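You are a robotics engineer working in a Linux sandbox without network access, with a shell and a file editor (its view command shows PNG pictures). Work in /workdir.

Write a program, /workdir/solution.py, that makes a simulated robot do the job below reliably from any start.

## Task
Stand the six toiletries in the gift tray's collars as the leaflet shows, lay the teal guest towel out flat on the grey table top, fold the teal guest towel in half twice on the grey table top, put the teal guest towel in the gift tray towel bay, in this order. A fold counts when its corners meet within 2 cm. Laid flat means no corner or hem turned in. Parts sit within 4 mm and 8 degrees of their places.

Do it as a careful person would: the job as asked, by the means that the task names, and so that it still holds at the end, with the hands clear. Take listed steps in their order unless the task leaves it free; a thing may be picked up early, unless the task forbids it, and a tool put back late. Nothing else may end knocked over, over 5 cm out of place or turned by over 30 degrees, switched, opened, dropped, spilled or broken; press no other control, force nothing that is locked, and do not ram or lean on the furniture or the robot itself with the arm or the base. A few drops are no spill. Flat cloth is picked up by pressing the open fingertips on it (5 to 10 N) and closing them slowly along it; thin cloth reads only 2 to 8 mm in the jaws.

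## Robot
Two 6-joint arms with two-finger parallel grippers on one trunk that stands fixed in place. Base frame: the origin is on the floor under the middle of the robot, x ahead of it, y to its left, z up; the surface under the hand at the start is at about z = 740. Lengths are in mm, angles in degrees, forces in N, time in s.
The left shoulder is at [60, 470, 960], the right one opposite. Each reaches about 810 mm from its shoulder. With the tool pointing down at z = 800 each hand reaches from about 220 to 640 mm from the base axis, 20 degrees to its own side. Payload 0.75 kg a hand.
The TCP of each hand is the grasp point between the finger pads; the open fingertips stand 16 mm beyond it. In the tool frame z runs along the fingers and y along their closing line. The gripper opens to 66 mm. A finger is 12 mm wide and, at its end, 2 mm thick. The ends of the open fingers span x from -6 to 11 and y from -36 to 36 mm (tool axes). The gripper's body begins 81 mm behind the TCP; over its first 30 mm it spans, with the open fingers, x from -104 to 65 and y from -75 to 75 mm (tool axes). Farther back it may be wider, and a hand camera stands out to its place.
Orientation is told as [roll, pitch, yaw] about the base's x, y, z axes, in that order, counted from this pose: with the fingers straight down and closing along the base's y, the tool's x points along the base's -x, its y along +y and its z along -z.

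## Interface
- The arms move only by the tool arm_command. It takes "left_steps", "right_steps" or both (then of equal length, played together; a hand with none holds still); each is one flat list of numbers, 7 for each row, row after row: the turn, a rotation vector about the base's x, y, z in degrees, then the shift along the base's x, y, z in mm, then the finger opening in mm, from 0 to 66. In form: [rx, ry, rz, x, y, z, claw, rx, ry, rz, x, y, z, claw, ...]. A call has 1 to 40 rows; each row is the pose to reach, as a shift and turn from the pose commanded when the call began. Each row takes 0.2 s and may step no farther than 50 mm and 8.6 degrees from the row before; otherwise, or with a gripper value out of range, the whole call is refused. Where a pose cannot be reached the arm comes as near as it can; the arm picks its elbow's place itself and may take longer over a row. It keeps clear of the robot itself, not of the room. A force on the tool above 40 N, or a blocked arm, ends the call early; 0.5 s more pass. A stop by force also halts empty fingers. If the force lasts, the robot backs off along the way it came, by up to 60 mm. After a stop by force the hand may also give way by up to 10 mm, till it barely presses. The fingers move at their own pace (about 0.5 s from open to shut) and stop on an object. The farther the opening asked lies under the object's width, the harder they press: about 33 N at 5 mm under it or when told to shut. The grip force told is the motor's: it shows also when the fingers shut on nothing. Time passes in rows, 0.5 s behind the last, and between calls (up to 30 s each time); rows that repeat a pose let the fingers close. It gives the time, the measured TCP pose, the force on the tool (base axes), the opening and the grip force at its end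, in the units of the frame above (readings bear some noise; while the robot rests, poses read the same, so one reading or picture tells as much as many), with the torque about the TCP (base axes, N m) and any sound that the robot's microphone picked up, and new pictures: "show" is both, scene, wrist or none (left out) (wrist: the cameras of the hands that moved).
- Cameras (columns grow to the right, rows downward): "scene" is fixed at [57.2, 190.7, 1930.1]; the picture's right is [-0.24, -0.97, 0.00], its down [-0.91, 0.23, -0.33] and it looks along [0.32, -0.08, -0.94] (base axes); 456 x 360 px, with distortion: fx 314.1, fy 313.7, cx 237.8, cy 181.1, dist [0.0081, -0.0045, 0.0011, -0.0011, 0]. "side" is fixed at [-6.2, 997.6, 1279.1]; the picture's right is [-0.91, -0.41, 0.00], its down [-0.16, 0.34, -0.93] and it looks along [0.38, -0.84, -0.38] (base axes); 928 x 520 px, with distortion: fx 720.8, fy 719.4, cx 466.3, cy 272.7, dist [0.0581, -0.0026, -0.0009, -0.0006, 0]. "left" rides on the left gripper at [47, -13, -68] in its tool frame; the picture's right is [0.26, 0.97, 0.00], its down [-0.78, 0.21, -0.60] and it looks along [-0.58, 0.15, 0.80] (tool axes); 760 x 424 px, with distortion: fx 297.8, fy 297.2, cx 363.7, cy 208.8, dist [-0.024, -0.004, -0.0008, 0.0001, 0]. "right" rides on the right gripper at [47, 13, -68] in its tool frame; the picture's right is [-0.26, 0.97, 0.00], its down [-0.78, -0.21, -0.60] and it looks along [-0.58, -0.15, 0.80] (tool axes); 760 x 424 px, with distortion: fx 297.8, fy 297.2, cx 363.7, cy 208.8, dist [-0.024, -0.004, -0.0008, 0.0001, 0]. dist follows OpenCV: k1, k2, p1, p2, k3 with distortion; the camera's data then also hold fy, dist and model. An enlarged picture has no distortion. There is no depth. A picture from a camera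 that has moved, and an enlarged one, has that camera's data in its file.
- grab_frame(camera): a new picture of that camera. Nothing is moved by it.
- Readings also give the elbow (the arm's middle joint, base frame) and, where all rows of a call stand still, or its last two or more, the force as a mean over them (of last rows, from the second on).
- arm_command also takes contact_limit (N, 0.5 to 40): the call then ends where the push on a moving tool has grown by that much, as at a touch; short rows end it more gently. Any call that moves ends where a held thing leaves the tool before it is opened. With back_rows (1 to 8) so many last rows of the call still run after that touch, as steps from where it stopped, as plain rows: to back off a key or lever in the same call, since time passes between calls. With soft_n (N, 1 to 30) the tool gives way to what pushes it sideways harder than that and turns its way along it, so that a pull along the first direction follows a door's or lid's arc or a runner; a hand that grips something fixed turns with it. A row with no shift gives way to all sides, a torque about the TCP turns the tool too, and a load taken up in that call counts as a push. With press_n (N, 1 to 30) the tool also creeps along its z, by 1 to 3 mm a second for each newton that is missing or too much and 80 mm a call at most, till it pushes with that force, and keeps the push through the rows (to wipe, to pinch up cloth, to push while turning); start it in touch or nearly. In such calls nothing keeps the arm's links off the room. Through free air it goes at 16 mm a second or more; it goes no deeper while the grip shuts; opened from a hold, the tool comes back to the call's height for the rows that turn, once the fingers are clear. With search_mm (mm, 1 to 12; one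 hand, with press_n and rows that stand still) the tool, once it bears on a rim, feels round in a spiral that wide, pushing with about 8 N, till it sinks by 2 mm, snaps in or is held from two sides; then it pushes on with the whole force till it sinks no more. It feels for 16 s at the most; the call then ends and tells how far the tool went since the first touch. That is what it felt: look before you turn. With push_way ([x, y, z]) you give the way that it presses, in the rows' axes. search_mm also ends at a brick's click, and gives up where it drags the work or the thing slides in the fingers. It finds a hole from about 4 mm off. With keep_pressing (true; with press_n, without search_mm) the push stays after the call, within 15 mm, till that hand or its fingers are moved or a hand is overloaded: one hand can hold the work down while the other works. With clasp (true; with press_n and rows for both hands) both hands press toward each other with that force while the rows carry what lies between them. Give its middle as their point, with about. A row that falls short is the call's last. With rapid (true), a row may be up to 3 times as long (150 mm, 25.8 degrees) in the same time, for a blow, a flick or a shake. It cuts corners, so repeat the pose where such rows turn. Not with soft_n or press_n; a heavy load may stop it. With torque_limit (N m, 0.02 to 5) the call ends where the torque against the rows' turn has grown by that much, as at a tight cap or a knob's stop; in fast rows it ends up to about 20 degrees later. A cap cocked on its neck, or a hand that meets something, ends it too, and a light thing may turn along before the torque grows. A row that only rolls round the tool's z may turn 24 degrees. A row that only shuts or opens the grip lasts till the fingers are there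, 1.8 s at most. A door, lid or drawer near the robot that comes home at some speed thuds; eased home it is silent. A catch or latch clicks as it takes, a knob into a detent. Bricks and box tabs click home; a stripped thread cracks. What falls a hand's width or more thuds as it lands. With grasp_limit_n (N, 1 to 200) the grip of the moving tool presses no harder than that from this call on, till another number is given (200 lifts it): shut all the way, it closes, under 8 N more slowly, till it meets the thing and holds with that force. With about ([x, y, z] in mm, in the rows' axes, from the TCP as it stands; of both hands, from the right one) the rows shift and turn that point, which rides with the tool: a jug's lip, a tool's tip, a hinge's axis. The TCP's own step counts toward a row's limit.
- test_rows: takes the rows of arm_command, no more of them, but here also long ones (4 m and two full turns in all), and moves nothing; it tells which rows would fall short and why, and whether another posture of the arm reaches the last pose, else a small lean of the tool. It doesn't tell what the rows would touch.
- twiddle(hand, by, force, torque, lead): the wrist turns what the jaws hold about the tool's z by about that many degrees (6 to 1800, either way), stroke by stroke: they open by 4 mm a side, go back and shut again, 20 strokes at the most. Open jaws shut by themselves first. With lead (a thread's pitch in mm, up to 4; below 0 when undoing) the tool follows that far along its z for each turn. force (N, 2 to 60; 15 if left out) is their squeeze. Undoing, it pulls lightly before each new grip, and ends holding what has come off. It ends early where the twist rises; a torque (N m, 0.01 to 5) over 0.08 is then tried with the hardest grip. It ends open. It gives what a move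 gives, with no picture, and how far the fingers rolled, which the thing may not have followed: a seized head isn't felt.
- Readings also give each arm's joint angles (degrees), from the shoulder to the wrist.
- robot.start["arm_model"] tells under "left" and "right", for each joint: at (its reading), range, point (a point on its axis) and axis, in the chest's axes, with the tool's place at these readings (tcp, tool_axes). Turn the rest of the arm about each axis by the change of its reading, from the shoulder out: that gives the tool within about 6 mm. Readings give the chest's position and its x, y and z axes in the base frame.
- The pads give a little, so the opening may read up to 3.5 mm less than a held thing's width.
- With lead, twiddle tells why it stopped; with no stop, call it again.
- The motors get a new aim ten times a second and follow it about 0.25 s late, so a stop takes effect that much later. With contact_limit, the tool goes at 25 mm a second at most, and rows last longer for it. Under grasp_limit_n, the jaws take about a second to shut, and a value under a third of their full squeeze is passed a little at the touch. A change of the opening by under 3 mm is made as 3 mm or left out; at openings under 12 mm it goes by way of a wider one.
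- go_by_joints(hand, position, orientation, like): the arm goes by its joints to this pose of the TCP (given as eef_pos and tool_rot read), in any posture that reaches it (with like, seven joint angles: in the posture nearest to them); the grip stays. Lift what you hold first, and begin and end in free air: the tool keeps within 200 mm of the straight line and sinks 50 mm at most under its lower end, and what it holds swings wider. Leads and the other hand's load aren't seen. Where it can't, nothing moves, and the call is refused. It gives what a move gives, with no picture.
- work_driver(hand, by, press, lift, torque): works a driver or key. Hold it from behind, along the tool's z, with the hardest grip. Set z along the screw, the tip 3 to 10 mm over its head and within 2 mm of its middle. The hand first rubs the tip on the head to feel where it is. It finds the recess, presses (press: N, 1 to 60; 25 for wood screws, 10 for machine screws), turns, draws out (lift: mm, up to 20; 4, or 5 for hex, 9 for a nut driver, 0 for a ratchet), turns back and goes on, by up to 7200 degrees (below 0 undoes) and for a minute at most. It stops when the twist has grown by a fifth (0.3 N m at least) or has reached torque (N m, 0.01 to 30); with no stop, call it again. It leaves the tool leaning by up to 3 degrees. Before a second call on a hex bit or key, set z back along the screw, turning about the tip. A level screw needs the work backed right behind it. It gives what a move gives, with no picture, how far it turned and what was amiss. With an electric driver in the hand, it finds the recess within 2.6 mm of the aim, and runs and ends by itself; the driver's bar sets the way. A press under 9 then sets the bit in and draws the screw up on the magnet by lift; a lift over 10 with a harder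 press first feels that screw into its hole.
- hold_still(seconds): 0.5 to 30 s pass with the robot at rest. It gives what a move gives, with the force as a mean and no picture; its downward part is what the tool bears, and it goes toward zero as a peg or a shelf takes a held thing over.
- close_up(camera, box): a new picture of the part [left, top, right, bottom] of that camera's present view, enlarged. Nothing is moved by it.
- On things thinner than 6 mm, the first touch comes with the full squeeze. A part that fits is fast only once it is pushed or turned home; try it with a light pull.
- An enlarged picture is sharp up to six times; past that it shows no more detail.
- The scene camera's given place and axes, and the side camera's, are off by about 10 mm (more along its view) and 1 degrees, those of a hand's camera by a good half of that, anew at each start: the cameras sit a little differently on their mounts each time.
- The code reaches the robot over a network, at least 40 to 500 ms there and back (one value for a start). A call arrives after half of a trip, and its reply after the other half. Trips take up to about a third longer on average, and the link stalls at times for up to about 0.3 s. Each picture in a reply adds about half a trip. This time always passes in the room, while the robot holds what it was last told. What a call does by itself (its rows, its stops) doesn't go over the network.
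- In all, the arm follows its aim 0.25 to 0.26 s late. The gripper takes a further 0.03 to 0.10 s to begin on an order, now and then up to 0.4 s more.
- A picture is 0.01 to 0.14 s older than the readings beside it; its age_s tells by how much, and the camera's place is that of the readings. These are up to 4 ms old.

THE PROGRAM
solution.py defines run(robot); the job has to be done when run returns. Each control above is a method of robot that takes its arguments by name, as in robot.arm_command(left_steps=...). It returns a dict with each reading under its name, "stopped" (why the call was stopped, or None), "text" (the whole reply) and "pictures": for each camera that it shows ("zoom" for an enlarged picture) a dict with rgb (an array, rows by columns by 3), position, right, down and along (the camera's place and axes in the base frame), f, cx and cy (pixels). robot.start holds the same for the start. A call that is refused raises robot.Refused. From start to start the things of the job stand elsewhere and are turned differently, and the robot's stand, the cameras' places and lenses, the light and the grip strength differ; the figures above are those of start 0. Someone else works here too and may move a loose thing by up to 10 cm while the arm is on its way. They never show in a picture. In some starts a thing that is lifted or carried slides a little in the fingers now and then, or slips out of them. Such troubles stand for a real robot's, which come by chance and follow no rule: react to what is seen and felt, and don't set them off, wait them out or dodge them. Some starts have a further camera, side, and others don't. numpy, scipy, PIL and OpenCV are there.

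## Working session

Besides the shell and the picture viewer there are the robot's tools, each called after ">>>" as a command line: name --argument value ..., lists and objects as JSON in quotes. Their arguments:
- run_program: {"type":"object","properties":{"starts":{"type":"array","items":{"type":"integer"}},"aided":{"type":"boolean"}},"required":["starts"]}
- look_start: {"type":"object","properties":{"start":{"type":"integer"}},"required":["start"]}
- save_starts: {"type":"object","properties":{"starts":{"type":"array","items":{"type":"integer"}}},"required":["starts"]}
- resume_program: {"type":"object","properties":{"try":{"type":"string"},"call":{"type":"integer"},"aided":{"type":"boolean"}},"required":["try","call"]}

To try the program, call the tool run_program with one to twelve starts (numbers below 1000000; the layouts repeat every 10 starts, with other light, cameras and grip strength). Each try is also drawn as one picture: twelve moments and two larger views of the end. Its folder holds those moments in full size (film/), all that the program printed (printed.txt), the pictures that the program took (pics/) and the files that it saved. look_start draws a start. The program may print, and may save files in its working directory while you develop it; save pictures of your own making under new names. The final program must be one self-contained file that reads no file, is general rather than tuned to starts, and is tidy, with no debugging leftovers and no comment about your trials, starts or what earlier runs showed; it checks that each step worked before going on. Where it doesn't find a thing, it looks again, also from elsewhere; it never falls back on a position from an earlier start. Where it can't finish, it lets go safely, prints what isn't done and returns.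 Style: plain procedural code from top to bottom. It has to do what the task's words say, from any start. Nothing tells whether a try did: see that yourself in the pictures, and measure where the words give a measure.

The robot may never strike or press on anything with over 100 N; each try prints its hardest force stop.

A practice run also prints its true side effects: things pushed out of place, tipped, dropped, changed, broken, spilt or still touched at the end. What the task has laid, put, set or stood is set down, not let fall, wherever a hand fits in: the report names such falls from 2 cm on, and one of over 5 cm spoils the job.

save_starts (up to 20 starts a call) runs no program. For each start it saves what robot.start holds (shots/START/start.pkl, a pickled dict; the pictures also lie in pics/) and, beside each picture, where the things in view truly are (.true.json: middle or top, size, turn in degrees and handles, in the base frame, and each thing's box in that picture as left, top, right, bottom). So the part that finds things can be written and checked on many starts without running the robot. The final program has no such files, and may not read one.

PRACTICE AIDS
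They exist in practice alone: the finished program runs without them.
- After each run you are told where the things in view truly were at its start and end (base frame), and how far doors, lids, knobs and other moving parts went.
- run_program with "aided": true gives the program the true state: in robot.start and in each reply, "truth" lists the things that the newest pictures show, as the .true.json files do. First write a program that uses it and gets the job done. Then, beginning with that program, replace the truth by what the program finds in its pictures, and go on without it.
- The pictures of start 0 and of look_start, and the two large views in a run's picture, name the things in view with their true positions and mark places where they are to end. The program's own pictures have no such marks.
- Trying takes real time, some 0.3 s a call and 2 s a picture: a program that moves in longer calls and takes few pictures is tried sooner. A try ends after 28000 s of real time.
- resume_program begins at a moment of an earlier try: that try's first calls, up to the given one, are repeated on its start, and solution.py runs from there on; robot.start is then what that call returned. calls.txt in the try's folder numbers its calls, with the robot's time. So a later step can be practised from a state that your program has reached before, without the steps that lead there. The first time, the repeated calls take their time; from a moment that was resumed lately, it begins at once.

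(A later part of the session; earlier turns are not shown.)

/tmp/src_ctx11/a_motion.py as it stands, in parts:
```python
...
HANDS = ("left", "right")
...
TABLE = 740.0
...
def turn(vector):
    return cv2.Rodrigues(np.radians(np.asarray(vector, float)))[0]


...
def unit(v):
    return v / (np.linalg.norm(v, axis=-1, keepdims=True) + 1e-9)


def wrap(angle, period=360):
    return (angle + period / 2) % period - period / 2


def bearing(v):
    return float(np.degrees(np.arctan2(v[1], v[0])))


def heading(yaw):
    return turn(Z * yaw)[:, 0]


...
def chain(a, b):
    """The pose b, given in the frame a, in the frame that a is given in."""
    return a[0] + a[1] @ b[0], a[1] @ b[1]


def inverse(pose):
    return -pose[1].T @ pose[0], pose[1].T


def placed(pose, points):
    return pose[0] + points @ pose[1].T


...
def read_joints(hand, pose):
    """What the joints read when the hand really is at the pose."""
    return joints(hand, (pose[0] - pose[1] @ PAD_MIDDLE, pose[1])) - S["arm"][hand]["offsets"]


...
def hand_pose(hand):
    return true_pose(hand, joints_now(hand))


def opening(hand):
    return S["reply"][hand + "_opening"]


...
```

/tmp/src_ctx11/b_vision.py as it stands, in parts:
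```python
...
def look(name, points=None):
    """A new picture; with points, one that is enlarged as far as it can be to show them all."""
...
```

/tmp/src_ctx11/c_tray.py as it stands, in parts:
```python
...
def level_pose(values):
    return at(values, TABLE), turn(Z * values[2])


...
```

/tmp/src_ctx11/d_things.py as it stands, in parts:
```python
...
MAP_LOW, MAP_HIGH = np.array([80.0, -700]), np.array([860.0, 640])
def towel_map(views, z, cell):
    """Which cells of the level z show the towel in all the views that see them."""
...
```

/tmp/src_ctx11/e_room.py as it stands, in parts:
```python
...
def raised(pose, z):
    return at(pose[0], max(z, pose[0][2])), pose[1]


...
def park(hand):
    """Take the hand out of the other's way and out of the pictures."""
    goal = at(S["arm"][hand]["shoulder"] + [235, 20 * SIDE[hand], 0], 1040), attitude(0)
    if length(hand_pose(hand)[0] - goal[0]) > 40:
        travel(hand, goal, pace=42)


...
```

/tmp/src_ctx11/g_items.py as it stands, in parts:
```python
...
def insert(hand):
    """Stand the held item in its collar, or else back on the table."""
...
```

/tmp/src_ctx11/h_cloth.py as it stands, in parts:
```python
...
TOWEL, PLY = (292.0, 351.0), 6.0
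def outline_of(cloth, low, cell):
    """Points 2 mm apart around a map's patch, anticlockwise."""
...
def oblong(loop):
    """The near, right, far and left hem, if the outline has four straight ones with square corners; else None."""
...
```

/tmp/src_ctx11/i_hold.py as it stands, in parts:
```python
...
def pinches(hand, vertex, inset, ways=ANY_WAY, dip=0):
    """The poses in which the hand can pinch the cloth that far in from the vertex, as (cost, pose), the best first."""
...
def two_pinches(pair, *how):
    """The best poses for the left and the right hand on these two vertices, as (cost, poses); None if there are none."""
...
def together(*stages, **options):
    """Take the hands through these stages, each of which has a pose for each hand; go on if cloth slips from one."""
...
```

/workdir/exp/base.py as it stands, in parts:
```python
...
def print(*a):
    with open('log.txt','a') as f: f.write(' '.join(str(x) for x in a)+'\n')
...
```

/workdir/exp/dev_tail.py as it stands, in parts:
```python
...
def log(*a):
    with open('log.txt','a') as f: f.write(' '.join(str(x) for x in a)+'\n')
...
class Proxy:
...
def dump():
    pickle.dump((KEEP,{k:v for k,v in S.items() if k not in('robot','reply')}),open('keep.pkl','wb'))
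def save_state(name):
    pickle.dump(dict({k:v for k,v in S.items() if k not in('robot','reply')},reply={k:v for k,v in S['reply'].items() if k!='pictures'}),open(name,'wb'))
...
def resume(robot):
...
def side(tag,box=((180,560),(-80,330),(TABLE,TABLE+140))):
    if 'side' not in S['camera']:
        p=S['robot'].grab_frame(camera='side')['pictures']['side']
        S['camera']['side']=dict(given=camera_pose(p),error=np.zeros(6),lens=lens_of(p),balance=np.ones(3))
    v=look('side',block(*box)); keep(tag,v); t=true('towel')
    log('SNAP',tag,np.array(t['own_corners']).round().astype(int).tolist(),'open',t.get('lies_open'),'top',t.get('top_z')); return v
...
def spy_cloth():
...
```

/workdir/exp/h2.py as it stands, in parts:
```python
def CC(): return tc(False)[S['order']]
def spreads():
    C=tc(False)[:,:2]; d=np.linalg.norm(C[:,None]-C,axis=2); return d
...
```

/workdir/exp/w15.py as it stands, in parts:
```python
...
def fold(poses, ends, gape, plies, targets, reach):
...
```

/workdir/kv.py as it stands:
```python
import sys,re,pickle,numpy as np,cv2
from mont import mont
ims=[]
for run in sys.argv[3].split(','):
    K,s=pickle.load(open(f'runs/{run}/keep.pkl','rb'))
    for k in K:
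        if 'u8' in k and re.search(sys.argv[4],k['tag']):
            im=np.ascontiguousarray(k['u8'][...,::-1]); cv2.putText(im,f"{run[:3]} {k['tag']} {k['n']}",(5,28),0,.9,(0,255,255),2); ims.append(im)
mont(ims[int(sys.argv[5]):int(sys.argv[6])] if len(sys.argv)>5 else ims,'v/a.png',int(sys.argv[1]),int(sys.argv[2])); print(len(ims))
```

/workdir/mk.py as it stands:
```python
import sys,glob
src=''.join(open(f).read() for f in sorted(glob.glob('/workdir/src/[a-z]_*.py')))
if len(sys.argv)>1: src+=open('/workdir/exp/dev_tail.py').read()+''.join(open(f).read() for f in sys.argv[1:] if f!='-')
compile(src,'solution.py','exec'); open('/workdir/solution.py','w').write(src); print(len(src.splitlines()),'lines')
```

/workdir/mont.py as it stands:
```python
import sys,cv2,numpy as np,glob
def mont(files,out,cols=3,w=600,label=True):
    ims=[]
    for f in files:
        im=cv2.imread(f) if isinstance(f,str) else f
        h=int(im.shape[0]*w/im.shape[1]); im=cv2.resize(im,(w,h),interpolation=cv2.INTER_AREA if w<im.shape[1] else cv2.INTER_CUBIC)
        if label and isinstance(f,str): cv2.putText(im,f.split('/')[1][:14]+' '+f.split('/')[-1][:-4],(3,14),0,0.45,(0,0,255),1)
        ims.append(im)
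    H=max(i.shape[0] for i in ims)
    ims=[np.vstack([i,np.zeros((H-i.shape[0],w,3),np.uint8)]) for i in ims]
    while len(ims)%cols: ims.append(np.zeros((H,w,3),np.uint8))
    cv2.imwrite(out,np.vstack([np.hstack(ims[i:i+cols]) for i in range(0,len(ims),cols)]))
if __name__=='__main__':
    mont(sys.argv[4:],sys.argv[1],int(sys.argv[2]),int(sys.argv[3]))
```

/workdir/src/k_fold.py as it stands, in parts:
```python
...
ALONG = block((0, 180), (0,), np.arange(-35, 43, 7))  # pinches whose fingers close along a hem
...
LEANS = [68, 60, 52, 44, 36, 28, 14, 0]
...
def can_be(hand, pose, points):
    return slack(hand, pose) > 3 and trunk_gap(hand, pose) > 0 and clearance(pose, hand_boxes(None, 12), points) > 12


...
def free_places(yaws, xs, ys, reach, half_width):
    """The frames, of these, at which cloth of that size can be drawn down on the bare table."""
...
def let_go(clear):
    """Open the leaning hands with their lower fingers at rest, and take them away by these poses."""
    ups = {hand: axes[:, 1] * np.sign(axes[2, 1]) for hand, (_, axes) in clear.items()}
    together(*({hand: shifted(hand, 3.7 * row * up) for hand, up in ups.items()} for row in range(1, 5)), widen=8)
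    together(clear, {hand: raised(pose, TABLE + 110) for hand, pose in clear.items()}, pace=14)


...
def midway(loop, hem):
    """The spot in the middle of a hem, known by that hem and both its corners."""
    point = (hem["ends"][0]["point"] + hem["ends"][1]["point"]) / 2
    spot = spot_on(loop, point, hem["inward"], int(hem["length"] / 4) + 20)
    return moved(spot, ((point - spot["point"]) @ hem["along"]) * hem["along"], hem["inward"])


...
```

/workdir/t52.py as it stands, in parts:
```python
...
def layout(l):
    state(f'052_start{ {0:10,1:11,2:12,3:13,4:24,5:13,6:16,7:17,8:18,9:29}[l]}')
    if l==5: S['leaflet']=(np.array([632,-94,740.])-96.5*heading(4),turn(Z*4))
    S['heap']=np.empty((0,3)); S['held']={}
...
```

```bash
cd /workdir && cat exp/old_fold.py; grep -hE "^RES(1N|2|3)" runs/052_start*/log.txt | cut -c1-230
```

```text
# ---------------------------------------------------------------- folding

ARC = ((0.09, 0.2), (0.3, 0.3), (0.55, 0.3), (0.78, 0.19), (0.92, 0.07), (1, 0))  # shares of the way: along and up


def landing_axes(hand, point, yaw, back):
    """The attitude in which the hand best lays a hem down at the point: its fingers leaning back toward the crease."""
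    points = obstacles(heap=False)
    for dip, tilt, _ in block((12, 6, 0, -9, -18), (0, 15, -15, 30, -30), (0,)):
        pose = point, turn(np.cross(back, Z) * dip) @ attitude(yaw, tilt)
        if slack(hand, pose) > 6 and trunk_gap(hand, pose) > 10 and clearance(pose, hand_boxes(None, 42), points) > 12:
            return pose[1]
    return leaning(hand, point, yaw, points)[1]


def fold_over(poses, spots, marks, gape, plies, allowance):
    """Pinch the spots on one hem and lay them on the marks on the opposite one; tells whether the cloth was caught."""
    offsets = pinch(poses, spots, gape, plies)
    if not offsets:
        return False
    starts, yaws, ends = {hand: hand_pose(hand) for hand in spots}, {hand: yaw_of(hand) for hand in spots}, {}

    def aim(hand, mark):
        back, across = marks[hand]["inward"], unit(marks[hand]["inward"] - spots[hand]["inward"])
        reflected = offsets[hand] - 2 * across * (offsets[hand] @ across)
        point = at(mark + reflected + allowance, TABLE + 12 + 2 * PLY * plies)
        yaw = yaws[hand] + 2 * wrap(bearing(across) + 90 - yaws[hand], 180)
        ends[hand] = point, landing_axes(hand, point, yaw, back)

    def arc(stages):
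        steps = {hand: step_between(starts[hand], ends[hand]) for hand in spots}
        return [{hand: nudged(starts[hand], step * share + np.r_[0, 0, 0, Z * rise * length(step[3:])])
                 for hand, step in steps.items()} for share, rise in stages]

    marks = {hand: dict(mark, point=mark["point"] + (15 if plies == 1 else 5) * mark["inward"]) for hand, mark in marks.items()}
    for hand in spots:
        aim(hand, marks[hand]["point"])
    together(*arc(ARC[:-2]), pace=20)
    for hand in spots:
        seen = sight_vertex(hand, marks[hand], TABLE + PLY * (plies - 0.5))
        if seen is not None:
            aim(hand, seen)
    together(*arc(ARC[-2:]), pace=12)
    release({hand: -unit(along_jaws(hand, mark["inward"])) for hand, mark in marks.items()}, 55 * (plies - 1))
    return True


ALLOW = [np.zeros(3), 3 * X - 11 * Y]


def fold_once(hems):
    """Fold the far hem onto the near one."""
    return fold_over(*far_hold(hems), dict(zip(HANDS, by_corners(hems[0]))), 40, 1, ALLOW[0])


def fold_again(loop, hems):
    """Fold the left end onto the right one. A deep bite stiffens the hem, so that its corners turn over with it."""
    _, right, _, left = hems
    spot = spot_on(loop, left["ends"][1]["point"] - 70 * left["along"], left["inward"], 50)
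    mark = spot_on(loop, right["ends"][0]["point"] + 70 * right["along"], right["inward"], 50)
    options = pinches("left", spot, 22, ACROSS, 12)
    return options and fold_over(dict(left=options[0][1]), dict(left=spot), dict(left=mark), 60, 2, ALLOW[1])


def beside(hand, corner):
    """The pose from which the hand sees both hems at one of the folded towel's near corners from outside."""
    point = np.array([max(corner[0] - 25, 226), corner[1] + 55 * SIDE[hand], TABLE + 45])
    return leaning(hand, point, 0, obstacles())


def scoop(end, bite=48, height=18, askew=-20):
    """Take all four plies by their corners. The hand rolls while it closes, so that the outer finger stays on the
    table and gets under them. Tells whether they were caught."""
    spot = moved(end["ends"][0], 23 * end["along"], turn(Z * askew) @ end["inward"])
    options = pinches("right", spot, bite - 12, ACROSS, 35) or pinches("right", spot, bite - 12, ACROSS, 25)
    if not options:
        return False
    axes = options[0][1][1]
    jaws = unit(axes[:, 1] * [1, 1, 0]) * np.sign(axes[:, 1] @ spot["inward"])
    steepest = np.degrees(np.arcsin(abs(axes[2, 1])))

    def rolled(inner, width):
        dip, hinge = min(np.degrees(np.arcsin(height / width)), steepest), np.cross(jaws, Z)
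        return inner - turn(hinge * dip) @ jaws * width / 2, turn(hinge * (dip - steepest)) @ axes

    point, start = rolled(spot["point"] + bite * spot["inward"] + height * Z, 62)
    if not touch_cloth(dict(right=(point - 7 * Z, start)), dict(right=spot), 62.0, 4):
        return False
    inner = hand_pose("right")[0] + 31 * start[:, 1] * np.sign(start[:, 1] @ jaws)
    go("right", *(rolled(inner, width) for width in range(58, 29, -4)), widen=-4, press_n=8, push_way=[0, 0, -1])
    return gather(dict(right=jaws), 8)


def lay_in(frame, spin, check=True):
    def over_bay(*offsets):
        return dict(right=list(placed(frame(), np.array(offsets) + [BAY - 44, -52, TRAY_FLOOR])))

    here = hand_pose("right")[0]
    sweep(dict(right=[here + [45, 60, 130], here + [45, 60, 250]]), spin, pace=18)
    if check:
        sweep(over_bay((20, 20, 260)), pace=25)
        if not follow_tray(look("right"), 8):
            regain_tray()
    sweep(over_bay((64, 165, 250), (64, 165, 200)), pace=25, rest=4)
    sweep(over_bay((36, 95, 155), (8, 25, 55), (0, 0, 18)), pace=18)
    release(dict(right=frame()[1] @ -unit(Y + 0.35 * X)), COMB[0])
    S["towel"] = placed(frame(), BAY * X)


COMB = [20]
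RES1N [-17.   2.] [-6.  2.] [351, 145, 337, 150]
RES2 37.0 [-6.  3.] [ 14. -20.] [30. -5.]
RES2N 35.0 [-4.  4.] [  6. -25.] [ 24. -17.]
RES3 none
RES3 {'bite': np.int64(50), 'height': np.int64(22), 'askew': np.int64(-20)} 20 35.0 [-4.  4.] [  6. -25.] [ 24. -17.] -> 19.0 [-8. 16.] [-9. -3.] [-8. 13.] [ -1. -16.  23.] False
RES1N [15. -3.] [12.  2.] [353, 144, 360, 148]
RES2 32.0 [11.  2.] [ 29. -13.] [8. 1.]
RES2N 31.0 [11.  3.] [ 28. -13.] [7. 1.]
RES3 {'bite': np.int64(42), 'height': np.int64(18), 'askew': np.int64(-35)} 0 31.0 [11.  3.] [ 28. -13.] [7. 1.] -> 56.0 [-30.  33.] [-16.  19.] [-42.  37.] [-13.9 -12.   24. ] False
RES1N [21.  2.] [3. 6.] None
RES1N [ 15. -11.] [ 27. -12.] None
RES1N [4. 4.] [-11.  10.] None
RES1N [11.  2.] [-2.  9.] [357, 144, 357, 148]
RES2 34.0 [-3.  8.] [15. -3.] [-10.  20.]
RES2N 34.0 [-4.  7.] [15.  0.] [-15.  17.]
RES3 {'bite': np.int64(50), 'height': np.int64(13), 'askew': np.int64(-20)} 0 34.0 [-4.  7.] [15.  0.] [-15.  17.] -> 34.0 [-7. 13.] [19.  5.] [-9. 25.] [-16.4  -9.   19. ] False
RES3 {'bite': np.int64(42), 'height': np.int64(13), 'askew': np.int64(-20)} 20 34.0 [-7. 13.] [19.  5.] [-9. 25.] -> 39.0 [-7. 20.] [16. 14.] [-7. 38.] [-10.4  -3.   19. ] False
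RES3 {'bite': np.int64(50), 'height': np.int64(13), 'askew': np.int64(-20)} 20 39.0 [-7. 20.] [16. 14.] [-7. 38.] -> 43.0 [-1. 29.] [19. 22.] [ 1. 43.] [-9.4 -7.  20. ] False
RES3 {'bite': np.int64(50), 'height': np.int64(18), 'askew': np.int64(-20)} 0 43.0 [-1. 29.] [19. 22.] [ 1. 43.] -> 271.0 [ 1. 21.] [24. 21.] [ 29. 269.] [-5.4 33.  18. ] False
RES1N [16. -1.] [7. 8.] [359, 147, 356, 145]
RES2 26.0 [7. 8.] [15. -2.] [-6. 13.]
RES2N 27.0 [6. 9.] [17.  1.] [-8. 11.]
RES3 {'bite': np.int64(42), 'height': np.int64(13), 'askew': np.int64(-20)} 20 27.0 [6. 9.] [17.  1.] [-8. 11.] -> 28.0 [-4.  2.] [  5. -10.] [-17.   7.] [ -9.6 -13.   23. ] False
RES1N [  1. -11.] [12. -6.] [361, 144, 354, 143]
RES2 24.0 [13. -6.] [-2. -3.] [-8.  5.]
RES2N 25.0 [18. -2.] [ 1. -2.] [-6.  4.]
RES1N [15.  0.] [2. 0.] [335, 138, 356, 142]
RES2 31.0 [1. 0.] [27. -8.] [ 5. 14.]
RES2N 34.0 [1. 0.] [28. -5.] [ 0. 14.]
RES3 {'bite': np.int64(50), 'height': np.int64(22), 'askew': np.int64(-20)} 0 34.0 [1. 0.] [28. -5.] [ 0. 14.] -> 41.0 [-10.   7.] [25.  9.] [-9. 32.] [-16. -11.  20.] False
RES3 {'bite': np.int64(50), 'height': np.int64(13), 'askew': np.int64(-20)} 0 41.0 [-10.   7.] [25.  9.] [-9. 32.] -> 42.0 [-9. 10.] [25. 13.] [-7. 40.] [-9. -6. 20.] False
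RES1N [20. -5.] [19.  0.] None
RES1N [  1. -13.] [ 7. -1.] [356, 155, 355, 145]
RES2 8.0 [ 7. -2.] [5. 0.] [1. 4.]
RES2N 10.0 [ 7. -2.] [4. 1.] [-1.  4.]
RES3 {'bite': np.int64(50), 'height': np.int64(22), 'askew': np.int64(-35)} 0 10.0 [ 7. -2.] [4. 1.] [-1.  4.] -> 23.0 [-1.  2.] [-8.  4.] [-20.  12.] [-14. -19.  23.] False
RES3 {'bite': np.int64(50), 'height': np.int64(13), 'askew': np.int64(-20)} 0 23.0 [-1.  2.] [-8.  4.] [-20.  12.] -> 33.0 [-5. -1.] [-10.   2.] [-27.  19.] [ -7. -44.  24.] False
RES3 {'bite': np.int64(42), 'height': np.int64(22), 'askew': np.int64(-20)} 0 33.0 [-5. -1.] [-10.   2.] [-27.  19.] -> 36.0 [-4.  0.] [-10.   1.] [-34.  11.] [ -4.  -17.5  25.6] True
RES1N [-17. -12.] [ 17. -11.] None
RES1N [12. -5.] [18. -1.] None
RES1N [ 7. -5.] [9. 1.] [356, 149, 356, 146]
RES2 16.0 [11.  2.] [7. 1.] [-1. 12.]
RES2N 16.0 [9. 4.] [6. 3.] [-5. 12.]
RES3 {'bite': np.int64(50), 'height': np.int64(18), 'askew': np.int64(-35)} 0 16.0 [9. 4.] [6. 3.] [-5. 12.] -> 18.0 [12. -5.] [10. -4.] [-1.  8.] [-18.8  -6.   18. ] False
RES3 {'bite': np.int64(50), 'height': np.int64(13), 'askew': np.int64(-35)} 0 18.0 [12. -5.] [10. -4.] [-1.  8.] -> 21.0 [18. -2.] [17.  3.] [ 8. 16.] [-22.8 -12.   19. ] False
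RES3 {'bite': np.int64(50), 'height': np.int64(22), 'askew': np.int64(-35)} 20 21.0 [18. -2.] [17.  3.] [ 8. 16.] -> 34.0 [22. -7.] [21.  6.] [ 8. 24.] [-17.8  -2.   18. ] False
RES3 {'bite': np.int64(50), 'height': np.int64(22), 'askew': np.int64(-35)} 0 34.0 [22. -7.] [21.  6.] [ 8. 24.] -> 40.0 [ 24. -12.] [24.  6.] [14. 27.] [-3.8  4.  18. ] False
RES3 {'bite': np.int64(50), 'height': np.int64(22), 'askew': np.int64(-20)} 0 40.0 [ 24. -12.] [24.  6.] [14. 27.] -> 49.0 [ 33. -19.] [26. 10.] [11. 25.] [-2.6 -4.8 21.6] True
```

```bash
cd /workdir && cat > t58.py <<'E'
exec(open('t52.py').read().split("if __name__")[0])
other_hand=lambda h: np.empty((0,3))
def dummy(p,inward): return dict(point=p,inward=inward)
layout(2)
for yaw in (0,15,30,45,60):
    print('crease line yaw',yaw)
    for y in (160,130,100,70,40,10):
        out=[]
        for x in (300,330,360,390,420,450,480,510):
            mid=np.array([x,y,TABLE]); way=heading(yaw)
            a,b=dummy(mid+73*way,-way),dummy(mid-73*way,way)
            f=[two_pinches(dict(left=p,right=q),20,ALONG) for p,q in ((a,b),)]
            out.append('/'.join('%3.1f'%g[0] if g else ' - ' for g in f))
        print('  ',y,*out,sep='  ')
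for l in range(10):
    layout(l); out=[]
    for yaw in (195,210,225,15,30,45):
        P=np.array([placed(f,-66*X)[:2] for f in free_places((yaw,),np.arange(250,520,10),np.arange(-40,201,10),138,178)])
        out.append((yaw,len(P) and (int(P[:,0].min()),int(P[:,0].max()),int(P[:,1].min()))))
    print(l,out)
E
python3 t58.py
```

```text
crease line yaw 0
    160   -    -    -    -    -    -    -    - 
    130   -    -    -    -    -    -    -    - 
    100   -    -    -    -    -    -    -    - 
    70   -    -    -    -    -    -    -    - 
    40   -    -    -    -    -    -    -    - 
    10   -    -    -    -    -    -    -    - 
crease line yaw 15
    160   -    -    -    -    -    -    -    - 
    130   -    -    -    -    -    -    -    - 
    100   -    -    -    -   5.8   -    -    - 
    70   -    -    -    -    -    -    -    - 
    40   -    -    -    -    -    -    -    - 
    10   -    -    -    -    -    -    -    - 
crease line yaw 30
    160   -    -    -    -    -    -    -    - 
    130   -    -   4.2  3.8  4.2  5.0  7.0   - 
    100   -    -   3.6  3.5  3.8  5.2   -    - 
    70   -    -   3.6  3.8  4.7   -    -    - 
    40   -    -    -   4.6  6.7   -    -    - 
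    10   -    -    -    -    -    -    -    - 
crease line yaw 45
    160   -   4.1  3.8  3.8  4.3  5.5   -    - 
    130   -    -   3.5  3.5  3.5  3.6  4.6  7.0
    100   -    -   3.6  3.5  3.5  3.5  4.7   - 
    70   -    -   3.7  3.6  3.5   -    -    - 
    40   -    -   4.8  4.5  4.6   -    -    - 
    10   -    -    -    -    -    -    -    - 
crease line yaw 60
    160   -   3.3  3.3  3.4  3.6  4.6  5.8   - 
    130   -   3.4  3.3  3.2  3.2  3.4  4.2  5.7
    100   -   4.0  3.4  3.3  3.3  3.4  3.6  5.2
    70   -    -   4.5  3.9  3.4  3.5  4.0   - 
    40   -    -    -    -   4.3  3.6   -    - 
    10   -    -    -   3.4  3.5  4.8   -    - 
0 [(195, (313, 433, -22)), (210, (337, 477, -6)), (225, (366, 486, 6)), (15, (306, 446, -57)), (30, (342, 412, -52)), (45, (363, 393, -56))]
1 [(195, (353, 473, 87)), (210, (387, 447, 93)), (225, (416, 436, 86)), (15, (356, 446, 92)), (30, (392, 452, 97)), (45, (413, 433, 93))]
2 [(195, (313, 573, -22)), (210, (347, 567, -6)), (225, (376, 556, 6)), (15, (316, 446, -57)), (30, (352, 452, -42)), (45, (373, 463, -66))]
3 [(195, (313, 533, 37)), (210, (337, 567, 33)), (225, (366, 556, 6)), (15, (306, 446, 42)), (30, (342, 452, 47)), (45, (373, 463, 23))]
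4 [(195, (313, 573, -22)), (210, (347, 567, -6)), (225, (366, 556, 96)), (15, (316, 446, -57)), (30, (352, 452, -52)), (45, (373, 423, 103))]
5 [(195, (313, 373, 37)), (210, (337, 347, 33)), (225, (366, 556, 236)), (15, (306, 396, 42)), (30, (342, 362, 47)), (45, 0)]
6 [(195, (413, 553, 37)), (210, (447, 517, 43)), (225, (466, 506, 26)), (15, (416, 446, 42)), (30, (452, 452, 57)), (45, 0)]
7 [(195, (353, 533, -12)), (210, (397, 487, -6)), (225, (416, 456, 6)), (15, (366, 446, -7)), (30, (392, 452, 7)), (45, (423, 463, -6))]
8 [(195, (313, 483, -22)), (210, (347, 447, -6)), (225, (376, 466, 6)), (15, (316, 446, -57)), (30, (352, 452, -73)), (45, (373, 433, -86))]
9 [(195, (363, 563, -22)), (210, (397, 567, -6)), (225, (416, 556, 6)), (15, (366, 446, -57)), (30, (402, 452, -73)), (45, (423, 463, -86))]
```

```bash
cd /workdir && grep MARK runs/062_start11/log.txt; cat > exp/w16.py <<'E'
def COURSE(r): return (-r-22,r+16),(-r+38,r-14),(-r/2-6,r/2+14),(-44,32),(-20,14),(20,14),(38,40)
def drape_path(hand, pose, source, target, reach, points):
    point, axes = chain(inverse(source), pose)
    spin, course = wrap(bearing(target[1][:, 0]) - bearing(source[1][:, 0])), COURSE(reach)
    def stage(middle, lean, share=1.0):
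        return chain((middle, turn(Z * spin * share) @ source[1]), (point, turn(Y * lean * share) @ axes))
    leans, middles = [], placed(target, np.insert(course, 1, 0, axis=1))
    for middle,cap in zip(middles[:-1],PRM['caps']):
        leans.append(next((lean for lean in [cap]+LEANS if lean<=cap and can_be(hand, stage(middle, lean), points)), None))
        if leans[-1] is None: return np.inf, None
    lifted = raised(source, middles[0][2] + 20)[0]
    path = ([stage(lifted + share * (middles[0] + 20 * Z - lifted), leans[0], share) for share in np.linspace(0, 1, 5)]
            + [stage(middle, lean) for middle, lean in zip(middles, leans + leans[-1:])])
    smooth = np.abs(np.diff([read_joints(hand, pose) for pose in path], axis=0)).max() < 75
    return 68 - max(leans[-2:]) if smooth and all(can_be(hand, pose, points) for pose in path[:5]) else np.inf, path
def report(tag,target,hand='left'):
    side(tag,((300,620),(-80,330),(TABLE,TABLE+(190 if 'hang' in tag else 80)))); C=placed(inverse(target),CC()); P=placed(inverse(target),hand_pose(hand)[0])
    o=[2,1,0,3] if target[1][1,0]<0 else [3,0,1,2]
    log('RES',tag,'ABCD',(C-P)[o].round().astype(int).tolist(),spreads().max().round(),opening(hand))
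def drape(target,paths,reach):
    st=[dict(zip(paths,p)) for p in zip(*paths.values())]
    for k in range(PRM['n']):
        together(*(st[:5] if k==0 else [st[7],st[4]]),pace=20,rest=6); report('hang',target)
        together(*st[5:-2],pace=PRM.get('pace',16)); report('laid',target)
        together(st[-2],pace=12); report('tail',target)
    let_go(st[-1]); report('free',target); return True
def fold_again(loop, hems):
    ends, sides = [midway(loop, hem) for hem in hems[1::2]], [midway(loop, hem) for hem in hems[::2]]
    along, middle = unit(ends[1]["point"] - ends[0]["point"]), (sides[0]["point"] + sides[1]["point"]) / 2
    middle += along * (((ends[0]["point"] + ends[1]["point"]) / 2 - middle) @ along)
    middle += PRM['offset']*unit(sides[1]["point"] - sides[0]["point"])
    park("right")
    options = pinches("left", dict(point=middle, inward=np.cross(along, Z)), 0, ALONG)
    return fold(dict(left=options[0][1]), dict(left=ends), PRM['gape'], 2, [(0,level_pose(PRM['target']))], 155)
def body(robot):
    spy_cloth(); log(PRM)
    views=[look(h) for h in HANDS]; loop=outline_of(towel_map(views,TABLE+PLY/2,2.0),MAP_LOW,2.0); hems=oblong(loop)
    fold_again(loop,hems)
def run(robot):
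    robot=Proxy(robot); resume(robot)
    try: body(robot)
    except Exception: log(traceback.format_exc()); print('failed')
    log('END',robot.n); dump(); save_state('state.pkl')
E
cat > mkp.sh <<'E'
#!/bin/bash
echo "PRM=dict($2)" > exp/prm.py; python3 mk.py exp/h2.py exp/prm.py exp/$1.py
E
chmod +x mkp.sh; ./mkp.sh w16 "offset=22,gape=60.0,caps=(0,0,14,36,52,52),n=2,target=(380,90,-120)"
```

```text
MARK  464
MARK  518
2542 lines
```

>>> resume_program --try "062_start11" --call 464 --aided true

```text
start 11: the program ran to its end; ended at 804 s after 34 calls; force stops 0; side effects: none; picture: runs/063_start11/film.png
truly, at the start (base frame, mm): small shower gel bottle middle [383.0, 390.0, 783.0], turned 75.0 degrees; small bath foam bottle middle [301.0, 250.0, 783.0], turned -65.0 degrees; rose soap carton middle [551.0, 297.0, 775.0], turned 161.0 degrees; body butter jar middle [328.0, 551.0, 760.0], turned -42.0 degrees; lip balm stick middle [395.0, 243.0, 773.0], turned -49.0 degrees; bath oil vial middle [421.0, 338.0, 772.0], turned -77.0 degrees; teal guest towel middle [494.0, 59.0, 763.0], its own corners [[453.0, 135.0, 743.0], [442.0, 30.0, 743.0], [499.0, -85.0, 743.0], [501.0, 133.0, 751.0]], 22% lying open; grey table top top [578.0, 50.0, 740.0], turned 90.0 degrees; gift tray towel bay top [378.0, -260.0, 746.0], turned 90.0 degrees; gift tray middle [413.0, -260.0, 755.0], turned -90.0 degrees; gift set leaflet middle [715.0, -3.0, 873.0], turned -100.0 degrees
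truly, at the end (base frame, mm): small shower gel bottle middle [515.0, -148.0, 789.0], turned 121.0 degrees; small bath foam bottle middle [515.0, -188.0, 789.0], turned 10.0 degrees; rose soap carton middle [516.0, -242.0, 781.0], turned 90.0 degrees; body butter jar middle [515.0, -301.0, 766.0], turned -133.0 degrees; lip balm stick middle [516.0, -344.0, 779.0], turned -47.0 degrees; bath oil vial middle [515.0, -375.0, 778.0], turned -62.0 degrees; teal guest towel middle [399.0, 144.0, 754.0], its own corners [[510.0, 177.0, 752.0], [500.0, 193.0, 747.0], [503.0, 186.0, 743.0], [488.0, 157.0, 743.0]], 26% lying open; grey table top top [578.0, 50.0, 740.0], turned 90.0 degrees; gift tray towel bay top [378.0, -260.0, 746.0], turned 90.0 degrees; gift tray middle [413.0, -260.0, 755.0], turned -90.0 degrees; gift set leaflet middle [715.0, -3.0, 873.0], turned -100.0 degrees
```

```bash
cd /workdir; grep -E "ST |RES|goals|plan|lopsided|Error|short" runs/063_start11/log.txt | cut -c1-360; python3 kv.py 4 480 063_start11 '.' | tail -2
```

```text
   goals [('l', [496.0, 137.6], [492.9, 136.9, 749.0], [494.0, 137.0, 743.3])]
   ST down [('l', [494.0, 137.0, 743.0], 59.8), ('r', [288.0, -492.0, 1043.0], 66.0)] [[546, 314, 743], [543, -43, 743], [542, -40, 750], [547, 316, 749]] top 760.0
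   ST pinched [('l', [496.0, 134.0, 744.0], 8.5), ('r', [288.0, -492.0, 1043.0], 66.0)] [[556, 283, 743], [554, -17, 743], [553, -14, 750], [557, 285, 749]] top 778.0
   ST tent [('l', [489.0, 140.0, 765.0], 8.4), ('r', [288.0, -492.0, 1043.0], 66.0)] [[555, 280, 743], [558, -3, 743], [556, 1, 749], [555, 283, 749]] top 793.0
#483 grab_frame left look<look_<lopsided<fold<fold_again
   lopsided [('l', array([ 0.1, 16. ,  0. ]))]
   plan (array([380.,  90., 740.]), -119.99999999999999, [[0, 0, 14, 36, 44]])
RES hang ABCD [[21, 53, -145], [7, 62, -151], [-10, 55, -153], [-42, 58, -144]] 63.0 8.2
RES laid ABCD [[-86, 53, -17], [-108, 58, -17], [-121, 51, -17], [-129, 61, -14]] 43.0 7.9
RES tail ABCD [[-86, 53, -13], [-107, 60, -13], [-119, 53, -11], [-128, 62, -9]] 43.0 7.9
RES hang ABCD [[17, 50, -149], [6, 55, -162], [-8, 50, -162], [-32, 63, -145]] 51.0 7.6
RES laid ABCD [[-116, 57, -14], [-149, 56, -14], [-154, 50, -10], [-144, 67, -6]] 38.0 7.5
RES tail ABCD [[-121, 57, -11], [-155, 56, -11], [-159, 50, -7], [-150, 66, -2]] 38.0 7.5
RES free ABCD [[-152, 59, -105], [-185, 57, -105], [-189, 51, -101], [-180, 68, -96]] 38.0 31.9
7
```

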